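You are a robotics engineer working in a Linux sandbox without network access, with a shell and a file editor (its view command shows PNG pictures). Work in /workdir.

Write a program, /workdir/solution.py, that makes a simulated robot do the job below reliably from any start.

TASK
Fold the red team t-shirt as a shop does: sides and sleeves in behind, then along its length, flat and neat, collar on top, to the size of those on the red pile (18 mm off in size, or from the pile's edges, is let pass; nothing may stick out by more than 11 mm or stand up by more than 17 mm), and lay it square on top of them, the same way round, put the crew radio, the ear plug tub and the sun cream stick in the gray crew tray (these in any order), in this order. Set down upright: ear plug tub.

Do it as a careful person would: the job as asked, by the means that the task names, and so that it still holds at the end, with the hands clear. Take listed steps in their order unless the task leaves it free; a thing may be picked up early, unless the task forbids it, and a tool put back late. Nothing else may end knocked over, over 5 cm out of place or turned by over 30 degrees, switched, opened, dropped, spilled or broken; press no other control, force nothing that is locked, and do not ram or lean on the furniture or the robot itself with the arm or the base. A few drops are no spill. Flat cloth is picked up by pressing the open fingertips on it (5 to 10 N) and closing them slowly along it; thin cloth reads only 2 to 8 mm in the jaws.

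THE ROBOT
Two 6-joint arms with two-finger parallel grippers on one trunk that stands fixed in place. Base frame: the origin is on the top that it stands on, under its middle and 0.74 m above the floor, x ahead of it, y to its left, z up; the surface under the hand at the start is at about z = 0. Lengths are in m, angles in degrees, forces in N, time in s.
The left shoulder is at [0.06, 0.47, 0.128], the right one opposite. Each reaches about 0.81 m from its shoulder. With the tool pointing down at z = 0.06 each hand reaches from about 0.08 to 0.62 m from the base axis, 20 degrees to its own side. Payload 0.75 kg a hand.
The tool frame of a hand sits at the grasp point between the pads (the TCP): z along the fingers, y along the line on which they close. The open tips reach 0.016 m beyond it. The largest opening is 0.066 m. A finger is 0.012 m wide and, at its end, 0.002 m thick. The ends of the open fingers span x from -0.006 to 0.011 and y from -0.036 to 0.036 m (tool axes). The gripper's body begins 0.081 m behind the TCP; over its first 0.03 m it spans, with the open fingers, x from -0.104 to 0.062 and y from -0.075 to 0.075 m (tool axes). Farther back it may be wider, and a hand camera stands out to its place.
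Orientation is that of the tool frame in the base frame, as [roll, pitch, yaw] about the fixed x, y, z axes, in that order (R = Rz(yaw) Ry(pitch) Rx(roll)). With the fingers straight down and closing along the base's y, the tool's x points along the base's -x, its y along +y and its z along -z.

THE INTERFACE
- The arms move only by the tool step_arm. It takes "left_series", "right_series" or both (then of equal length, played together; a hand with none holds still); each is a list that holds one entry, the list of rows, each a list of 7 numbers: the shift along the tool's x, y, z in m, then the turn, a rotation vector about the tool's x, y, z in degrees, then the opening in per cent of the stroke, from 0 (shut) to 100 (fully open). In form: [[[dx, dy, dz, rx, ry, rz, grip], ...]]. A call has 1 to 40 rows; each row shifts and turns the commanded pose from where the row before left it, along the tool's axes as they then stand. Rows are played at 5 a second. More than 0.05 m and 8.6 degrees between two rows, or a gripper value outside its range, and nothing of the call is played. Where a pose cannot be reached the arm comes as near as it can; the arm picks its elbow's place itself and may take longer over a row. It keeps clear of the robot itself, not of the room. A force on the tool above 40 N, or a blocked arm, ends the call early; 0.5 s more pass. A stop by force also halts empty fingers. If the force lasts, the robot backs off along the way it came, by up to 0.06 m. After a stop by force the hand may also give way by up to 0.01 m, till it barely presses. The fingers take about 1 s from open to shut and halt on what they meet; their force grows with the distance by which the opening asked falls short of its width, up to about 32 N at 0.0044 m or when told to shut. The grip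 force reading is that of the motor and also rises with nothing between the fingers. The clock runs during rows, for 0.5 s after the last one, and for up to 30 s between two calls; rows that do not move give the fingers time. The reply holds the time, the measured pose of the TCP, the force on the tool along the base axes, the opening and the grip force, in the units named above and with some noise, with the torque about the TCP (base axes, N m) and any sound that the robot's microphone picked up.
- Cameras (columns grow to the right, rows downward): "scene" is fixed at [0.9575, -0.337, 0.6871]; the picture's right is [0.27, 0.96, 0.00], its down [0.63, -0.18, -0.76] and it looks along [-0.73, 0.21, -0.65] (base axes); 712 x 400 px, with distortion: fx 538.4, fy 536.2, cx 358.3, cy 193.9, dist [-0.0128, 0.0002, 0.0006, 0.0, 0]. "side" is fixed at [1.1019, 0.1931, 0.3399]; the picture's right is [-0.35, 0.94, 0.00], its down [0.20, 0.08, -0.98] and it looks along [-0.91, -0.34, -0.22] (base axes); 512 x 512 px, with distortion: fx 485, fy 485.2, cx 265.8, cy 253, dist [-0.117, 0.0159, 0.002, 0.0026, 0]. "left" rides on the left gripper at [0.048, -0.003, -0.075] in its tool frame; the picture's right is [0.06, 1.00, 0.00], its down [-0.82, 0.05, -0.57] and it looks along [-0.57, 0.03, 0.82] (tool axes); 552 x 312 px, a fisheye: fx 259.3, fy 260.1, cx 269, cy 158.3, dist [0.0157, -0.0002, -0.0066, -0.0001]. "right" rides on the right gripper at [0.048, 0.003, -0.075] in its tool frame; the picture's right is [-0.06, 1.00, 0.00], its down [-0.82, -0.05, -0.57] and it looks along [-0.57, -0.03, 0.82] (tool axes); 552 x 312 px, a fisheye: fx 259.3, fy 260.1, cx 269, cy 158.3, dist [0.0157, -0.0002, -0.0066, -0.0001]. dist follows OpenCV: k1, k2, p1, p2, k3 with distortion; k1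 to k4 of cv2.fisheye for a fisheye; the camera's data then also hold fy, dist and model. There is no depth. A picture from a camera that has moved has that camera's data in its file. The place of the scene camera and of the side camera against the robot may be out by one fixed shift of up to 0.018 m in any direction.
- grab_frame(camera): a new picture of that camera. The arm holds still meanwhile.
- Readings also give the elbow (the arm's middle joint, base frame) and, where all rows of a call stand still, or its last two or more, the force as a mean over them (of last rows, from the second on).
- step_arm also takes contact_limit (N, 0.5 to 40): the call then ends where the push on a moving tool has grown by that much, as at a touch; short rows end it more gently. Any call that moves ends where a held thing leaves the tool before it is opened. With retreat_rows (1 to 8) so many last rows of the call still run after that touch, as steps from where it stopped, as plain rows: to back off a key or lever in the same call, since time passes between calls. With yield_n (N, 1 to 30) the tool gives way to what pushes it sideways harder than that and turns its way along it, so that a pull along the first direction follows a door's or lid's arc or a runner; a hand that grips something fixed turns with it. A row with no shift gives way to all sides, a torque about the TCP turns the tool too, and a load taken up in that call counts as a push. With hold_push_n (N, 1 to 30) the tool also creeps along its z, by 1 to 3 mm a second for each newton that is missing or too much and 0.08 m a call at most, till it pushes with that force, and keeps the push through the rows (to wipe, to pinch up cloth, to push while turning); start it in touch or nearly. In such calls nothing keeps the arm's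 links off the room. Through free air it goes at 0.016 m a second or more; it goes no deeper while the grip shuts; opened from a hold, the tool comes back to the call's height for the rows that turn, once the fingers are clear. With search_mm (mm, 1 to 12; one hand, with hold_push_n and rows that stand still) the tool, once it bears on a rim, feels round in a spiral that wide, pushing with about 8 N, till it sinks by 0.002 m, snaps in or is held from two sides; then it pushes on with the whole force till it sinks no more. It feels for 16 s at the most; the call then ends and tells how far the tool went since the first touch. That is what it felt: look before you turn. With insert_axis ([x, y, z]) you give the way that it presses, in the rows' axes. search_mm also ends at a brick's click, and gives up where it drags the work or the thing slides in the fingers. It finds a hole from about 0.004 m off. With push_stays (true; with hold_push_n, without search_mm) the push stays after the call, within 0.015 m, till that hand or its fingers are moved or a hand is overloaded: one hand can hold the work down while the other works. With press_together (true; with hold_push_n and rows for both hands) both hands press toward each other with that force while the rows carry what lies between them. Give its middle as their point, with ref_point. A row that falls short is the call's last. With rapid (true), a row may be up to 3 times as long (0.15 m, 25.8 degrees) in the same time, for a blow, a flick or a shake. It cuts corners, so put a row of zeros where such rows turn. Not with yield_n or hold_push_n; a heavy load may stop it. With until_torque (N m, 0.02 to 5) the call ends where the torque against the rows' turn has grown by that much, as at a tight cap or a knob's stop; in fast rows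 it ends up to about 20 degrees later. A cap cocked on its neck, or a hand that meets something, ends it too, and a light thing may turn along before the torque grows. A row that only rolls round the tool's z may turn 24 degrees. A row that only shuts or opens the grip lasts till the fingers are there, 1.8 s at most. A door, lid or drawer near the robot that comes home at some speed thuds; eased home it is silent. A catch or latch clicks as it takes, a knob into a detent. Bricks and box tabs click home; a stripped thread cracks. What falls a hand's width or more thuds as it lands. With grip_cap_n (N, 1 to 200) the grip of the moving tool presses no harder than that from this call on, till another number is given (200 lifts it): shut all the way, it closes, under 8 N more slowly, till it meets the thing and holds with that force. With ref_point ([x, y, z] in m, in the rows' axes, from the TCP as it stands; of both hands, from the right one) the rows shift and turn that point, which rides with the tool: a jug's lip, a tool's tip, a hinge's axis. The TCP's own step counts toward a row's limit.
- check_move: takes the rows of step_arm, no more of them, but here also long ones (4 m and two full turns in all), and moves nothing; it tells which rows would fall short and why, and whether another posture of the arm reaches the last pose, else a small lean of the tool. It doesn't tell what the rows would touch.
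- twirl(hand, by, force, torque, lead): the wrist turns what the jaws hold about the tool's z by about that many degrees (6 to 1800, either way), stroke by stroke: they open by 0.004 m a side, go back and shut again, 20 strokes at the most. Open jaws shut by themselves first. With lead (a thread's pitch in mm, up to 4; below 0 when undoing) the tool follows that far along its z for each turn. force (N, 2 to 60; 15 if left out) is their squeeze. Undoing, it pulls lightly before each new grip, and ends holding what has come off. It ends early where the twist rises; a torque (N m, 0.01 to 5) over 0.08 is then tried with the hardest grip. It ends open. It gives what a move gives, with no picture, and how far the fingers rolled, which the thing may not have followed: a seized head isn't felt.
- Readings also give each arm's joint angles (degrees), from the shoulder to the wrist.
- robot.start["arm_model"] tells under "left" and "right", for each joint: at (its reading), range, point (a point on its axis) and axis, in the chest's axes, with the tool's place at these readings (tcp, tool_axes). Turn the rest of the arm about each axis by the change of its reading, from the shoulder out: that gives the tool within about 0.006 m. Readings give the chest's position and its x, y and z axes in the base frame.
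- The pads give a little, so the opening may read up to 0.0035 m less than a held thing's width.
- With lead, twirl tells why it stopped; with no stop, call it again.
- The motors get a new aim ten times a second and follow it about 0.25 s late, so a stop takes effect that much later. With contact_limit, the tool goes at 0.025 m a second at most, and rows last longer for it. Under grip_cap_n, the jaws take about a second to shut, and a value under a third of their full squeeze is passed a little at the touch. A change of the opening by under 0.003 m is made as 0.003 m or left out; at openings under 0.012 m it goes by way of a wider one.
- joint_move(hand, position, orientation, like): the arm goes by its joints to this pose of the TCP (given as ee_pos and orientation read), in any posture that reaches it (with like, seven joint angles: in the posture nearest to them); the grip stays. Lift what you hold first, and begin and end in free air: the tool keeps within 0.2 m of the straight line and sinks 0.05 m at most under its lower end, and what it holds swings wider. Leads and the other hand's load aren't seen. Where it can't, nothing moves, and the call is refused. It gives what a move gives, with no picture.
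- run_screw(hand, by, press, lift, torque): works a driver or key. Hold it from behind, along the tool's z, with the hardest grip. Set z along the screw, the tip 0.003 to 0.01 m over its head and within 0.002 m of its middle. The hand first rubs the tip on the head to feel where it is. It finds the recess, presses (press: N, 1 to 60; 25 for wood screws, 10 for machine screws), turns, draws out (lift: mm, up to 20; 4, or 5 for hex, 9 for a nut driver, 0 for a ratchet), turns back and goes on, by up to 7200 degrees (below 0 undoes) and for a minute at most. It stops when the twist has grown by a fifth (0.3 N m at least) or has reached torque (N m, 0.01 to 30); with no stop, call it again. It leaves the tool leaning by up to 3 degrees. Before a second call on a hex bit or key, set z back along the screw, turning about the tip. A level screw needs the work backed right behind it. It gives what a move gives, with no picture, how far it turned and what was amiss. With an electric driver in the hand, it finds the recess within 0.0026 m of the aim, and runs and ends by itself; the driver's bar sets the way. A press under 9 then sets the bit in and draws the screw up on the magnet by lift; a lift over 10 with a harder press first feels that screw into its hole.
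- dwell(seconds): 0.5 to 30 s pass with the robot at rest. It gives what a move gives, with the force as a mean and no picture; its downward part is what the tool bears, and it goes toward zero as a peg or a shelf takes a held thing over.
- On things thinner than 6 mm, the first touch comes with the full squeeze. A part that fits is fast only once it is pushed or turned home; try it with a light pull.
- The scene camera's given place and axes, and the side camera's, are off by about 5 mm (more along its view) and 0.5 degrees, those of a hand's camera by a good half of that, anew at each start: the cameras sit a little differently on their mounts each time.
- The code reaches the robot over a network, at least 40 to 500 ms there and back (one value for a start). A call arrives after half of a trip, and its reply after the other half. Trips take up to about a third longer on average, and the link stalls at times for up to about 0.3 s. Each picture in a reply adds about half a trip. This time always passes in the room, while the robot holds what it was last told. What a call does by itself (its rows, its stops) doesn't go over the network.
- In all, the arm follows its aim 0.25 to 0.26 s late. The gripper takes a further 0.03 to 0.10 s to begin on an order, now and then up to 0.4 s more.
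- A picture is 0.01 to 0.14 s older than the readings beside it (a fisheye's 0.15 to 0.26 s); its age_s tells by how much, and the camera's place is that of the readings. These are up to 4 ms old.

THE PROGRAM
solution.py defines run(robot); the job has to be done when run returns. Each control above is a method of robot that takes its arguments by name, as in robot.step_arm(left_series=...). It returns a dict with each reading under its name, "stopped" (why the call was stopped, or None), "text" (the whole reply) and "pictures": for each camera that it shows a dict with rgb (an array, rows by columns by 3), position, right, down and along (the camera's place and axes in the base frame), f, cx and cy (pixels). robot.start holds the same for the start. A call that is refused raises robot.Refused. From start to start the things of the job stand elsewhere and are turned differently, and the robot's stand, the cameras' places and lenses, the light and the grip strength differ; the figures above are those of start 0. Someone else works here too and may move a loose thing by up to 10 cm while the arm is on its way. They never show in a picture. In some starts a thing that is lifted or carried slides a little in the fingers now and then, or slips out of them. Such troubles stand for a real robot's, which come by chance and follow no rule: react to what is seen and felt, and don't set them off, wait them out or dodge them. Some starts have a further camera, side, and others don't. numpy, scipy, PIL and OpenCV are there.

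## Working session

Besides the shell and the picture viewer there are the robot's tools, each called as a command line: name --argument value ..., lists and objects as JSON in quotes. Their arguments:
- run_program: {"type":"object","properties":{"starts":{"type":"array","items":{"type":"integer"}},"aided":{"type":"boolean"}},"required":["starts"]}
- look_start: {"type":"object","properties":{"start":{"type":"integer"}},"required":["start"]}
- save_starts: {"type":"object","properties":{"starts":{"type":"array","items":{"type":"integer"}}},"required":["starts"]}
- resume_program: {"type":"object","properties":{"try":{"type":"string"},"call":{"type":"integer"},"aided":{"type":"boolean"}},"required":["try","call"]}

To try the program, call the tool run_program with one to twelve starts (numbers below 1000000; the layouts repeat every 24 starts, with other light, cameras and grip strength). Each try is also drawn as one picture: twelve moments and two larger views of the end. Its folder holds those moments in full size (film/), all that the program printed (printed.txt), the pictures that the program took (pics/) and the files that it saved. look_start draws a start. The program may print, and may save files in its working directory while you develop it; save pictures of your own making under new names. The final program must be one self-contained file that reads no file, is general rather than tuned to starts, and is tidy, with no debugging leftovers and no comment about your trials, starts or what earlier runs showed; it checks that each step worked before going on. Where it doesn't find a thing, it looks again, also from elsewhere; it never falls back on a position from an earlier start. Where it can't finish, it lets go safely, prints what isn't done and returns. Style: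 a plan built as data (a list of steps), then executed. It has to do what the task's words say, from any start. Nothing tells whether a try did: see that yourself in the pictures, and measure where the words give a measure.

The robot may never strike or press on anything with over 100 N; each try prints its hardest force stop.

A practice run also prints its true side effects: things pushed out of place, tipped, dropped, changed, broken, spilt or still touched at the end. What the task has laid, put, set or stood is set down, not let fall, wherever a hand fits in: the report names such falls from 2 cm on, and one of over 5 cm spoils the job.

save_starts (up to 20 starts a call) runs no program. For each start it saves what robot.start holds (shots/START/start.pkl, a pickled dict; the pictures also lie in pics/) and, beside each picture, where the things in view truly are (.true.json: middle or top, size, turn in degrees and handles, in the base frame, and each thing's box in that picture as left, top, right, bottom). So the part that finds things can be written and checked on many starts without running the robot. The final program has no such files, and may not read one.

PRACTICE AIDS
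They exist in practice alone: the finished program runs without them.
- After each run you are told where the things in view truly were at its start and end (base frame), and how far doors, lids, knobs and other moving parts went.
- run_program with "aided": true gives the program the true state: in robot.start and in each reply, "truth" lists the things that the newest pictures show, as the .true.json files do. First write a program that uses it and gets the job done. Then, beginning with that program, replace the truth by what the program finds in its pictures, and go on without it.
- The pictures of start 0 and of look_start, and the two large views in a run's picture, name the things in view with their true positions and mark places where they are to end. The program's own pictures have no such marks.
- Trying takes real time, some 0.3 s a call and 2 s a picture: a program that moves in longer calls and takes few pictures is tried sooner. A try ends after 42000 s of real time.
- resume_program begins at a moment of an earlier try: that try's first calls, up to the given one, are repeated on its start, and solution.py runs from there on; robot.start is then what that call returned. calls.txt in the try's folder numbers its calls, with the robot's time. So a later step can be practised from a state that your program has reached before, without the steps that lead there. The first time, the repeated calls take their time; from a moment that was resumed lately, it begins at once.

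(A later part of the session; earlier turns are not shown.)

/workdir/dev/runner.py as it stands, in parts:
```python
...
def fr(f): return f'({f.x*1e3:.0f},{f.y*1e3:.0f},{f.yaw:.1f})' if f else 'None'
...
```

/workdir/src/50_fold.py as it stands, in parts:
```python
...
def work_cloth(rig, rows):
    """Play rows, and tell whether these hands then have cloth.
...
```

```bash
cd /workdir; python3 dev/ev.py 069 | grep -v "shirt@\|STOP.*left the"
```

```text
##### 069_start145 real 2712 home fit (361,489,1.0) misfit 0.7 seen 0.92
 right@48 (76,-16,-0.2) len 505 skew -5 -1:[98, 95, 96] misfit 0.9 seen 0.82 w 3.2/2.9  top 0.02
 left@63 (84,45,-0.3) len 494 skew -4 -1:[100, 99, 100] 1:[103, 93, 103] misfit 1.1 seen 0.98 w 3.9/2.9 3.8/2.9  top 0.023
 length@78 (99,47,-1.4) len 240 skew -1 -1:[101, 101, 96] 1:[98, 106, 93] misfit 1.2 seen 0.98 w 6.4/7.6  top 0.046
 fetch@92 fit (484,37,-1.3) misfit 1.7 seen 0.88 w  pushes 6 top 0.046
     true piles [([481, 41, 31], 89.0), ([481, 42, 10], 89.0)]
 lay@127 (350,31,0.6) len 242 skew 3 -1:[105, 99, 86] 1:[106, 96, 87] misfit 1.7 seen 0.87 w 5.6/6.7 5.6/6.6  top 0.069
 return@147 (231,485,4.4) len 244 skew -1 -1:[110, 97, 92] 1:[107, 102, 90] misfit 0.6 seen 0.88 w  pushes 9 top 0.069
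     true piles [([373, 502, 31], 94.0), ([359, 495, 10], 94.0)]
   on pile (return): corners [[101, 92], [-120, 109], [-125, -99], [109, -95]] own [[-131, -26], [-126, 45], [-56, -57], [-42, 55]] z [41, 49, 55, 51] neck [-124, -19]
##### 069_start147 real 2937 home fit (413,472,-1.7) misfit 0.6 seen 0.97
 right@48 (81,-12,-0.0) len 505 skew -4 -1:[97, 96, 97] misfit 0.8 seen 0.84 w 3.3/2.7 3.3/2.5  top 0.02
 left@63 (88,44,0.1) len 492 skew -2 -1:[103, 101, 102] 1:[104, 99, 103] misfit 1.0 seen 0.94 w 3.0/2.9  top 0.023
 length@78 (100,50,-1.9) len 245 skew -3 -1:[98, 111, 98] 1:[99, 110, 99] misfit 1.3 seen 0.98 w 5.8/4.5 6.0/4.5  top 0.043
 fetch@92 fit (486,40,-3.1) misfit 1.5 seen 0.88 w  pushes 6 top 0.043
     true piles [([481, 42, 31], 88.0), ([481, 45, 10], 87.0)]
 lay@127 (352,38,0.1) len 243 skew -1 -1:[110, 108, 91] 1:[116, 97, 97] misfit 1.7 seen 0.91 w 18.3/17.5 5.0/5.8  top 0.072
 return@150 (281,473,-0.1) len 248 skew -3 -1:[109, 101, 99] 1:[108, 103, 97] misfit 0.5 seen 0.96 w  pushes 7 top 0.07
     true piles [([410, 478, 31], 89.0), ([409, 476, 10], 88.0)]
   on pile (return): corners [[116, 94], [-106, 107], [-105, -117], [116, -104]] own [[-115, -68], [-110, 44], [-47, -49], [-26, 47]] z [49, 51, 54, 52] neck [-115, -19]
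##### 069_start148 real 3228 home fit (395,487,-12.6) misfit 0.9 seen 0.96
 right@48 (75,-13,-0.0) len 504 skew -3 -1:[96, 90, 94] misfit 0.8 seen 0.84 w 3.3/3.2 3.2/3.2 3.3/3.1  top 0.022
 left@63 (82,46,-0.1) len 493 skew -1 -1:[104, 101, 106] 1:[104, 102, 105] misfit 1.1 seen 0.94 w 3.1/3.4 3.1/3.3  top 0.022
 length@78 (92,51,-1.5) len 243 skew 1 -1:[100, 108, 99] 1:[99, 112, 97] misfit 1.3 seen 1.00 w 36.2/35.4 4.9/4.2 4.9/4.3  top 0.039
 fetch@95 fit (477,40,-2.4) misfit 1.5 seen 0.89 w  pushes 6 top 0.039
     true piles [([479, 39, 31], 89.0), ([478, 43, 10], 87.0)]
 lay@130 (345,47,-3.2) len 242 skew 3 -1:[119, 108, 93] 1:[121, 103, 95] misfit 1.6 seen 0.82 w 6.8/4.1  top 0.074
 return@150 (259,503,-7.0) len 241 skew 6 -1:[112, 104, 99] 1:[110, 108, 97] misfit 0.4 seen 0.85 w  pushes 9 top 0.07
     true piles [([409, 485, 31], 79.0), ([402, 491, 10], 81.0)]
   on pile (return): corners [[-119, 110], [-135, -106], [97, -96], [96, 105]] own [[-138, -75], [-127, 54], [-54, -46], [-71, 15]] z [32, 48, 54, 47] neck [-129, -8]
##### 069_start151 real 2776 home fit (374,474,20.3) misfit 0.7 seen 0.94
 right@48 (71,-25,0.8) len 503 skew -2 -1:[101, 87, 82] misfit 0.8 seen 0.82 w 3.7/3.4  top 0.021
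 left@69 (75,36,1.5) len 494 skew 0 -1:[100, 97, 99] 1:[100, 97, 99] misfit 1.1 seen 0.97 w 3.7/3.4 3.7/3.1  top 0.022
 length@84 (86,41,-0.1) len 243 skew -2 -1:[95, 107, 93] 1:[96, 105, 94] misfit 1.3 seen 0.97 w 4.1/7.5  top 0.045
 fetch@98 fit (488,38,1.6) misfit 1.2 seen 0.89 w  pushes 6 top 0.045
     true piles [([483, 37, 31], 92.0), ([482, 37, 10], 91.0)]
 lay@133 (354,35,2.4) len 242 skew 3 -1:[113, 103, 89] 1:[115, 98, 91] misfit 1.6 seen 0.89 w 5.4/5.1 5.1/4.8  top 0.069
 return@153 (258,428,22.1) len 243 skew 4 -1:[117, 98, 94] 1:[114, 104, 91] misfit 0.7 seen 0.92 w  pushes 6 top 0.07
     true piles [([378, 476, 31], 111.0), ([374, 474, 10], 110.0)]
   on pile (return): corners [[117, 93], [-107, 112], [-113, -98], [112, -101]] own [[-115, -28], [-110, 48], [-46, -39], [-27, 32]] z [52, 51, 55, 50] neck [-110, -6]
##### 069_start155 real 2639 home fit (424,492,5.1) misfit 0.6 seen 0.95
 right@48 (79,-19,0.7) len 504 skew -4 -1:[94, 94, 95] misfit 0.9 seen 0.86 w 3.1/2.8  top 0.02
 left@63 (87,42,0.7) len 493 skew -3 -1:[99, 99, 96] 1:[102, 93, 99] misfit 1.3 seen 0.95 w 3.1/3.1 3.1/2.8  top 0.023
 length@78 (100,53,-3.4) len 240 skew -5 -1:[99, 102, 94] 1:[101, 98, 96] misfit 1.2 seen 0.96 w 7.7/6.8  top 0.048
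 fetch@92 fit (486,32,-3.0) misfit 1.7 seen 0.87 w  pushes 6 top 0.048
     true piles [([480, 38, 31], 88.0), ([480, 41, 10], 87.0)]
 lay@127 (351,33,-0.4) len 247 skew 1 -1:[107, 101, 86] 1:[112, 91, 91] misfit 1.8 seen 0.82 w 4.3/6.5  top 0.074
 return@147 (287,482,5.7) len 244 skew -2 -1:[107, 94, 93] 1:[104, 99, 90] misfit 0.8 seen 0.89 w  pushes 6 top 0.072
     true piles [([408, 499, 31], 97.0), ([404, 493, 10], 95.0)]
   on pile (return): corners [[122, 85], [-106, 107], [-107, -102], [120, -100]] own [[-107, -27], [-110, 43], [-45, -54], [-11, 40]] z [49, 51, 55, 50] neck [-105, -14]
##### 069_start156 real 2832 home fit (400,453,-2.1) misfit 0.6 seen 0.98
 right@48 (69,-17,0.4) len 506 skew -5 -1:[95, 94, 95] misfit 0.6 seen 0.83 w 3.1/2.9 3.1/2.6  top 0.021
 left@63 (78,48,-0.2) len 494 skew -6 -1:[103, 101, 97] 1:[106, 95, 100] misfit 0.7 seen 0.97 w 3.6/3.4  top 0.022
 length@78 (82,47,-0.9) len 248 skew -2 -1:[99, 105, 98] 1:[100, 103, 99] misfit 1.0 seen 1.00 w 15.4/16.1 7.4/4.3  top 0.04
 fetch@95 fit (473,41,-1.0) misfit 1.2 seen 0.86 w  pushes 6 top 0.04
     true piles [([475, 42, 31], 90.0), ([474, 43, 10], 89.0)]
 lay@130 (339,42,-1.0) len 242 skew 3 -1:[112, 102, 91] 1:[113, 101, 92] misfit 1.5 seen 0.82 w 7.0/5.8  top 0.075
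 return@150 (266,455,0.9) len 246 skew 3 -1:[109, 99, 93] 1:[108, 101, 92] misfit 0.8 seen 0.92 w  pushes 7 top 0.075
     true piles [([414, 459, 31], 90.0), ([405, 461, 10], 90.0)]
   on pile (return): corners [[103, 98], [-116, 111], [-127, -96], [98, -98]] own [[-130, -21], [-121, 48], [-59, -46], [-47, 55]] z [45, 50, 55, 51] neck [-127, -11]
##### 069_start160 real 2867 home fit (384,481,-17.9) misfit 1.0 seen 0.98
 right@48 (76,-9,-0.7) len 505 skew -6 -1:[99, 95, 94] misfit 0.7 seen 0.84 w 3.2/2.9 3.2/2.8  top 0.02
 left@63 (82,53,-1.4) len 493 skew -6 -1:[102, 101, 103] 1:[103, 98, 105] misfit 1.4 seen 0.95 w 3.1/4.2 3.1/4.1  top 0.022
 length@78 (96,54,-2.7) len 241 skew -1 -1:[98, 112, 95] 1:[101, 105, 99] misfit 1.4 seen 0.99 w 5.0/4.5  top 0.041
 fetch@92 fit (484,36,-2.3) misfit 1.2 seen 0.93 w  pushes 6 top 0.041
     true piles [([483, 41, 31], 89.0), ([482, 44, 10], 88.0)]
 lay@127 (351,36,-0.7) len 240 skew 1 -1:[109, 105, 90] 1:[112, 98, 94] misfit 2.0 seen 0.89 w 6.2/6.7  top 0.068
 return@147 (251,518,-15.5) len 240 skew 2 -1:[112, 105, 95] 1:[112, 105, 95] misfit 0.6 seen 0.88 w  pushes 7 top 0.068
     true piles [([392, 486, 31], 73.0), ([382, 492, 10], 75.0)]
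   on pile (return): corners [[-129, 101], [-127, -107], [99, -98], [88, 99]] own [[-134, -48], [-137, 47], [-69, -45], [-51, 40]] z [29, 37, 55, 50] neck [-128, -18]
##### 069_start161 real 2995 home fit (349,506,18.9) misfit 0.6 seen 0.97
 right@48 (80,-13,0.4) len 504 skew -4 -1:[96, 94, 94] misfit 0.8 seen 0.84 w 3.4/3.8  top 0.02
 left@63 (85,52,0.1) len 495 skew -1 -1:[99, 96, 102] 1:[99, 96, 102] misfit 1.1 seen 0.96 w 3.8/3.4  top 0.024
 length@78 (95,54,-1.2) len 243 skew 2 -1:[93, 106, 95] 1:[91, 110, 93] misfit 1.0 seen 1.00 w 4.6/6.1 4.6/4.9  top 0.045
 fetch@92 fit (486,49,-1.7) misfit 1.4 seen 0.86 w  pushes 6 top 0.045
     true piles [([482, 45, 31], 89.0), ([482, 48, 10], 87.0)]
 lay@127 (352,49,-0.2) len 248 skew 3 -1:[110, 107, 92] 1:[113, 100, 95] misfit 1.2 seen 0.83 w 6.1/6.1 5.7/5.7  top 0.077
 return@147 (223,473,19.0) len 246 skew -3 -1:[109, 104, 89] 1:[109, 102, 90] misfit 0.9 seen 0.86 w  pushes 9 top 0.077
     true piles [([346, 510, 31], 112.0), ([343, 506, 10], 111.0)]
   on pile (return): corners [[121, 91], [-101, 108], [-111, -110], [113, -104]] own [[-113, -46], [-99, 42], [-42, -41], [-20, 49]] z [52, 54, 54, 51] neck [-100, -1]
##### 069_start164 real 3042 home fit (331,535,23.4) misfit 0.6 seen 0.94
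 right@48 (76,-14,0.6) len 505 skew -5 -1:[97, 95, 96] misfit 0.7 seen 0.85 w 3.6/3.6  top 0.018
 left@63 (83,50,0.0) len 494 skew -4 -1:[101, 102, 97] 1:[105, 93, 102] misfit 1.3 seen 0.95 w 3.6/3.2  top 0.023
 length@78 (90,41,2.0) len 246 skew 2 -1:[101, 97, 98] 1:[95, 109, 92] misfit 1.8 seen 1.00 w 6.2/6.2 6.4/6.2  top 0.04
 fetch@92 fit (483,55,2.8) misfit 1.6 seen 0.86 w  pushes 6 top 0.04
     true piles [([480, 55, 31], 94.0), ([477, 53, 10], 93.0)]
 lay@127 (352,37,7.9) len 243 skew 1 -1:[112, 105, 90] 1:[117, 96, 94] misfit 2.8 seen 0.81 w 16.0/20.2 6.8/7.4 6.8/6.8  top 0.076
 return@150 (217,470,29.0) len 245 skew -2 -1:[105, 98, 91] 1:[104, 99, 91] misfit 0.5 seen 0.93 w  pushes 9 top 0.076
     true piles [([334, 538, 31], 118.0), ([327, 534, 10], 117.0)]
   on pile (return): corners [[106, 95], [-116, 103], [-113, -108], [113, -101]] own [[-118, -32], [-117, 37], [-55, -51], [-39, 51]] z [50, 50, 55, 51] neck [-116, -16]
##### 069_start165 real 2886 home fit (420,474,12.3) misfit 0.9 seen 0.94
 right@48 (80,-16,-0.5) len 504 skew -1 -1:[97, 95, 94] misfit 0.9 seen 0.86 w 4.0/3.1  top 0.023
 left@63 (87,47,-1.0) len 489 skew -5 -1:[102, 98, 105] 1:[101, 101, 103] misfit 1.7 seen 0.94 w 3.7/3.1 3.7/2.8  top 0.022
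 length@78 (98,48,-2.7) len 243 skew -3 -1:[96, 113, 100] 1:[101, 102, 105] misfit 1.5 seen 0.95 w 6.5/5.0  top 0.044
 fetch@92 fit (477,32,-5.2) misfit 1.7 seen 0.84 w  pushes 6 top 0.044
     true piles [([474, 38, 31], 87.0), ([474, 43, 10], 85.0)]
 lay@127 (345,38,-3.0) len 241 skew -3 -1:[114, 101, 92] 1:[115, 99, 93] misfit 1.3 seen 0.85 w 17.0/19.5 5.6/7.1  top 0.073
 return@150 (296,447,13.5) len 246 skew -1 -1:[109, 103, 98] 1:[109, 103, 98] misfit 0.6 seen 0.94 w  pushes 6 top 0.073
     true piles [([416, 485, 31], 104.0), ([413, 476, 10], 102.0)]
   on pile (return): corners [[120, 95], [-114, 97], [-103, -116], [114, -106]] own [[-109, -60], [-98, 33], [-42, -52], [-18, 47]] z [48, 50, 53, 55] neck [-111, 0]
##### 069_start166 real 3261 home fit (378,475,12.5) misfit 0.6 seen 0.94
 right@48 (72,-13,0.7) len 505 skew -5 -1:[95, 96, 97] misfit 1.1 seen 0.85 w 3.2/3.6 3.0/3.6  top 0.02
 left@69 (78,46,0.1) len 494 skew -6 -1:[106, 103, 103] 1:[109, 97, 105] misfit 1.5 seen 1.00 w 2.8/3.0 2.8/2.8  top 0.022
 length@84 (89,50,-2.0) len 243 skew -3 -1:[103, 110, 98] 1:[105, 105, 100] misfit 1.3 seen 1.00 w 23.2/21.6 4.6/4.4  top 0.04
 fetch@101 fit (506,39,-2.0) misfit 2.0 seen 0.87 w  pushes 7 top 0.04
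     true piles [([506, 34, 31], 89.0), ([508, 41, 10], 88.0)]
 lay@141 (373,49,-4.0) len 242 skew -2 -1:[107, 110, 92] 1:[112, 100, 97] misfit 1.5 seen 0.85 w 6.4/5.0 6.4/4.8  top 0.074
 return@161 (257,459,10.3) len 247 skew -5 -1:[102, 109, 93] 1:[106, 101, 97] misfit 0.6 seen 0.87 w  pushes 10 top 0.074
     true piles [([390, 474, 31], 105.0), ([387, 468, 10], 104.0)]
   on pile (return): corners [[124, 99], [-99, 122], [-118, -94], [115, -102]] own [[-115, -29], [-106, 58], [-55, -26], [-21, 46]] z [52, 52, 51, 50] neck [-102, -10]
##### 069_start167 real 2577 home fit (426,517,14.8) misfit 0.8 seen 0.97
 right@48 (73,-12,-0.2) len 505 skew -5 -1:[97, 95, 97] misfit 1.1 seen 0.84 w 3.3/3.0  top 0.02
 left@69 (79,48,-0.5) len 493 skew -3 -1:[103, 101, 104] 1:[103, 100, 104] misfit 0.9 seen 0.98 w 3.9/3.3 3.9/3.0  top 0.022
 length@84 (88,52,-2.5) len 245 skew -1 -1:[99, 107, 94] 1:[98, 108, 94] misfit 1.0 seen 0.99 w 2.7/6.0  top 0.04
 fetch@98 fit (490,34,-2.3) misfit 1.4 seen 0.86 w  pushes 6 top 0.04
     true piles [([492, 38, 31], 89.0), ([493, 42, 10], 88.0)]
 lay@133 (357,44,-2.8) len 239 skew 3 -1:[115, 108, 85] 1:[117, 105, 87] misfit 2.0 seen 0.90 w 5.1/5.1  top 0.069
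 return@153 (277,488,12.2) len 244 skew -1 -1:[118, 101, 92] 1:[116, 104, 91] misfit 0.8 seen 0.91 w  pushes 6 top 0.069
     true piles [([432, 513, 31], 105.0), ([425, 502, 10], 104.0)]
   on pile (return): corners [[91, 100], [-113, 134], [-133, -96], [87, -91]] own [[-140, -46], [-137, 57], [-86, -24], [-63, 27]] z [27, 31, 53, 46] neck [-134, 17]
```

```bash
cd /workdir
cat > dev/sl.py <<'E'
import re,glob,json,sys,numpy as np
def parse(d):
    step=None; o={}
    for l in open(d+'/log.txt'):
        if l.startswith('== '): step=l.split()[1]; o[step]={}
        if not step: continue
        s=o[step]
        m=re.match(r'   TRUE shirt corners (.*) own (.*) neck (.*) top (.*)',l)
        if m: s['C'],s['O'],s['N'],s['top']=[np.array(json.loads(x),float) for x in m.groups()]
        m=re.match(r'   TRUE folded.*(\[.*\]) (\S+)',l)
        if m: c=json.loads(m[1]); s['up' if c[2]>20 else 'lo']=(np.array(c[:2],float),float(m[2])-90)
        m=re.match(r'   work_cloth.* l (\[.*?\]) .* w(\S+) \| r (\[.*?\]) .* w(\S+)',l)
        if m: s.setdefault('H',[]).append((np.array(json.loads(m[1]),float),np.array(json.loads(m[3]),float),float(m[2]),float(m[4])))
        m=re.match(r'      -> pile \((.*)\)',l)
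        if m: v=[float(x) for x in m[1].split(',')]; s['fit']=(np.array(v[:2]),v[2])
    return o
def own(fr,p):
    a=np.radians(fr[1]); return (np.asarray(p)[...,:2]-fr[0])@np.array([[np.cos(a),-np.sin(a)],[np.sin(a),np.cos(a)]])
I=lambda x: np.round(x).astype(int).tolist()
if __name__=='__main__':
  for a in sys.argv[1:]:
    for d in sorted(glob.glob(f'runs/{a}*')):
        o=parse(d)
        try: f,l=o['fetch'],o['lay']; l['N']; l['H']
        except KeyError: print(d,'-'); continue
        e=o['return'] if 'up' in o.get('return',{}) else l
        up0=f['up']; H=l['H']; h1=(H[-1][0]+H[-1][1])/2; h0=(H[-2][0]+H[-2][1])/2
        n0=own(up0,l['N']); out=f"{d[5:].replace('_start','/')} fit-true {I(own(up0,f['fit'][0]))} gap {I(-122-own(up0,f['C'])[:,0].max())} hand0-neck {I(h0[0]-f['N'][0])} hem0 {I(own(up0,f['O'][:2])[:,0]-own(up0,f['N'])[0])} | hand {I(own(up0,h1)[0])} neck {I(n0)} hem {I(own(up0,l['O'][:2])[:,0])} z{I(l['O'][:2,2])} w{H[-1][2]}/{H[-1][3]}"
        if 'up' in e:
            n1=own(e['up'],e['N']); C=own(e['up'],e['C']); far=np.sort(C[:,0])[2:]
            out+=f" | slide {I(n0[0]-n1[0])}"+(f" shear {I(own(e['lo'],e['up'][0]))}" if 'lo' in e else '')+f" neck {I(n1)} far {I(far)} v {I([C[:,1].min(),C[:,1].max()])} top {e['top']}"
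        print(out.replace(', ',','))
E
python3 dev/sl.py 065 068 069
```

```text
065/150 fit-true [-1,5] gap 38 hand0-neck 208 hem0 [181,175] | hand 90 neck [-117,7] hem [-115,-120] z[51,53] w5.8/7.8 | slide 2 shear [-60,109] neck [-119,21] far [105,105] v [-88,109] top 0.086
065/153 fit-true [7,-2] gap 37 hand0-neck 214 hem0 [166,159] | hand 97 neck [-118,1] hem [-121,-121] z[50,51] w4.2/5.5 | slide 1 shear [2,-4] neck [-119,-4] far [110,111] v [-108,109] top 0.07
065/158 fit-true [2,2] gap 35 hand0-neck 212 hem0 [167,170] | hand 94 neck [-114,-3] hem [-119,-117] z[50,51] w6.3/6.8 | slide 0 shear [3,2] neck [-114,-5] far [106,112] v [-110,118] top 0.067
068/148 fit-true [-3,2] gap 35 hand0-neck 208 hem0 [181,178] | hand 90 neck [-125,-1] hem [-125,-122] z[51,55] w3.8/4.4 | slide 1 shear [8,1] neck [-126,-3] far [104,107] v [-112,115] top 0.07
068/150 fit-true [-1,-2] gap 27 hand0-neck 214 hem0 [170,164] | hand 90 neck [-119,-11] hem [-118,-117] z[43,51] w6.1/6.7 | slide 11 shear [11,0] neck [-130,-11] far [97,103] v [-104,108] top 0.07
runs/068_start151 -
068/160 fit-true [-1,-4] gap 30 hand0-neck 214 hem0 [181,164] | hand 91 neck [-118,-8] hem [-127,-99] z[48,52] w6.2/5.2
068/162 fit-true [-1,0] gap 27 hand0-neck 208 hem0 [182,178] | hand 91 neck [-111,-4] hem [-112,-116] z[52,52] w5.9/5.5 | slide 1 shear [6,-4] neck [-112,-4] far [111,116] v [-116,95] top 0.072
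068/164 fit-true [1,-1] gap 36 hand0-neck 208 hem0 [167,162] | hand 91 neck [-111,-1] hem [-124,-134] z[45,45] w3.2/6.0 | slide 1 shear [5,8] neck [-112,-2] far [97,109] v [-118,96] top 0.073
069/145 fit-true [3,-4] gap 19 hand0-neck 210 hem0 [171,161] | hand 98 neck [-111,-18] hem [-118,-112] z[41,49] w5.6/6.6 | slide 13 shear [14,6] neck [-124,-19] far [101,109] v [-99,109] top 0.069
069/147 fit-true [5,-2] gap 16 hand0-neck 217 hem0 [180,169] | hand 101 neck [-115,-19] hem [-115,-110] z[49,51] w5.0/5.8 | slide -1 shear [1,2] neck [-115,-19] far [116,116] v [-117,107] top 0.07
069/148 fit-true [-2,1] gap 16 hand0-neck 210 hem0 [195,182] | hand 95 neck [-110,1] hem [-124,-102] z[33,48] w6.8/4.1 | slide 19 shear [8,-5] neck [-129,-8] far [96,97] v [-106,110] top 0.07
069/151 fit-true [5,1] gap 31 hand0-neck 213 hem0 [169,172] | hand 100 neck [-108,-5] hem [-112,-107] z[52,51] w5.1/4.8 | slide 2 shear [4,1] neck [-110,-6] far [112,117] v [-101,112] top 0.07
069/155 fit-true [6,-6] gap 15 hand0-neck 214 hem0 [186,179] | hand 104 neck [-103,-17] hem [-106,-109] z[50,51] w4.3/6.5 | slide 1 shear [5,6] neck [-105,-14] far [120,122] v [-102,107] top 0.072
069/156 fit-true [-2,-1] gap 19 hand0-neck 214 hem0 [185,181] | hand 94 neck [-114,-8] hem [-116,-106] z[45,50] w7.0/5.8 | slide 13 shear [9,-2] neck [-127,-11] far [98,103] v [-98,111] top 0.075
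069/160 fit-true [1,-5] gap 25 hand0-neck 210 hem0 [177,160] | hand 97 neck [-110,-14] hem [-116,-115] z[30,38] w6.2/6.7 | slide 18 shear [11,-3] neck [-128,-18] far [88,99] v [-107,101] top 0.068
069/161 fit-true [4,4] gap 20 hand0-neck 214 hem0 [179,155] | hand 100 neck [-99,-1] hem [-112,-100] z[52,54] w5.7/5.7 | slide 1 shear [4,3] neck [-100,-1] far [113,121] v [-110,108] top 0.077
069/164 fit-true [3,0] gap 18 hand0-neck 214 hem0 [173,167] | hand 98 neck [-109,-20] hem [-110,-110] z[50,50] w6.8/6.8 | slide 8 shear [8,0] neck [-116,-16] far [106,113] v [-108,103] top 0.076
069/165 fit-true [3,-6] gap 6 hand0-neck 213 hem0 [183,159] | hand 100 neck [-111,0] hem [-109,-97] z[48,50] w5.6/7.1 | slide 0 shear [5,8] neck [-111,0] far [114,120] v [-116,97] top 0.073
069/166 fit-true [0,5] gap 43 hand0-neck 210 hem0 [179,181] | hand 96 neck [-103,-9] hem [-115,-107] z[52,51] w6.4/4.8 | slide -1 shear [4,5] neck [-102,-10] far [115,124] v [-102,122] top 0.074
069/167 fit-true [-2,-4] gap 31 hand0-neck 210 hem0 [187,182] | hand 94 neck [-106,16] hem [-115,-107] z[26,29] w5.1/5.1 | slide 28 shear [9,9] neck [-134,17] far [87,91] v [-96,134] top 0.069
```

```bash
cd /workdir; ls src dev; wc -l src/*.py
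```

```text
dev:
a1.py
a10.py
a11.py
a12.py
a13.py
a14.py
a15.py
a2.py
a3.pkl
a3.py
a4.py
a5.py
a6.py
a7.py
a8.py
a9.py
b.sh
cam.py
dbg.py
dry.py
dv.py
e1.py
e10.py
e11.py
e12.py
e13.py
e14.py
e15.py
e16.py
e17.py
e18.py
e19.py
e2.py
e20.py
e21.py
e22.py
e23.py
e24.py
e25.py
e26.py
e27.py
e28.py
e29.py
e3.py
e30.py
e31.py
e32.py
e4.py
e40.py
e41.py
e5.py
e6.py
e7.py
e8.py
e9.py
ed.py
ev.py
feas.py
fold_common.py
fv.py
go.sh
kin.py
lg.sh
lib0.py
mont.py
off.py
pileo.py
pu.py
pv.py
runner.py
sl.py
sv.py
t1.py
t2.py
t3.py
tl.py
top.py
truth.py
two.py
wd.py
x_f.py
x_lay.py
x_p.py
xl.sh

src:
00_head.py
10_geometry.py
20_arm.py
30_vision.py
40_calibrate.py
50_fold.py
60_pile.py
70_tray.py
80_plan.py
90_run.py
   23 src/00_head.py
   81 src/10_geometry.py
  205 src/20_arm.py
  206 src/30_vision.py
  162 src/40_calibrate.py
  152 src/50_fold.py
  217 src/60_pile.py
  218 src/70_tray.py
   32 src/80_plan.py
   33 src/90_run.py
 1329 total
```

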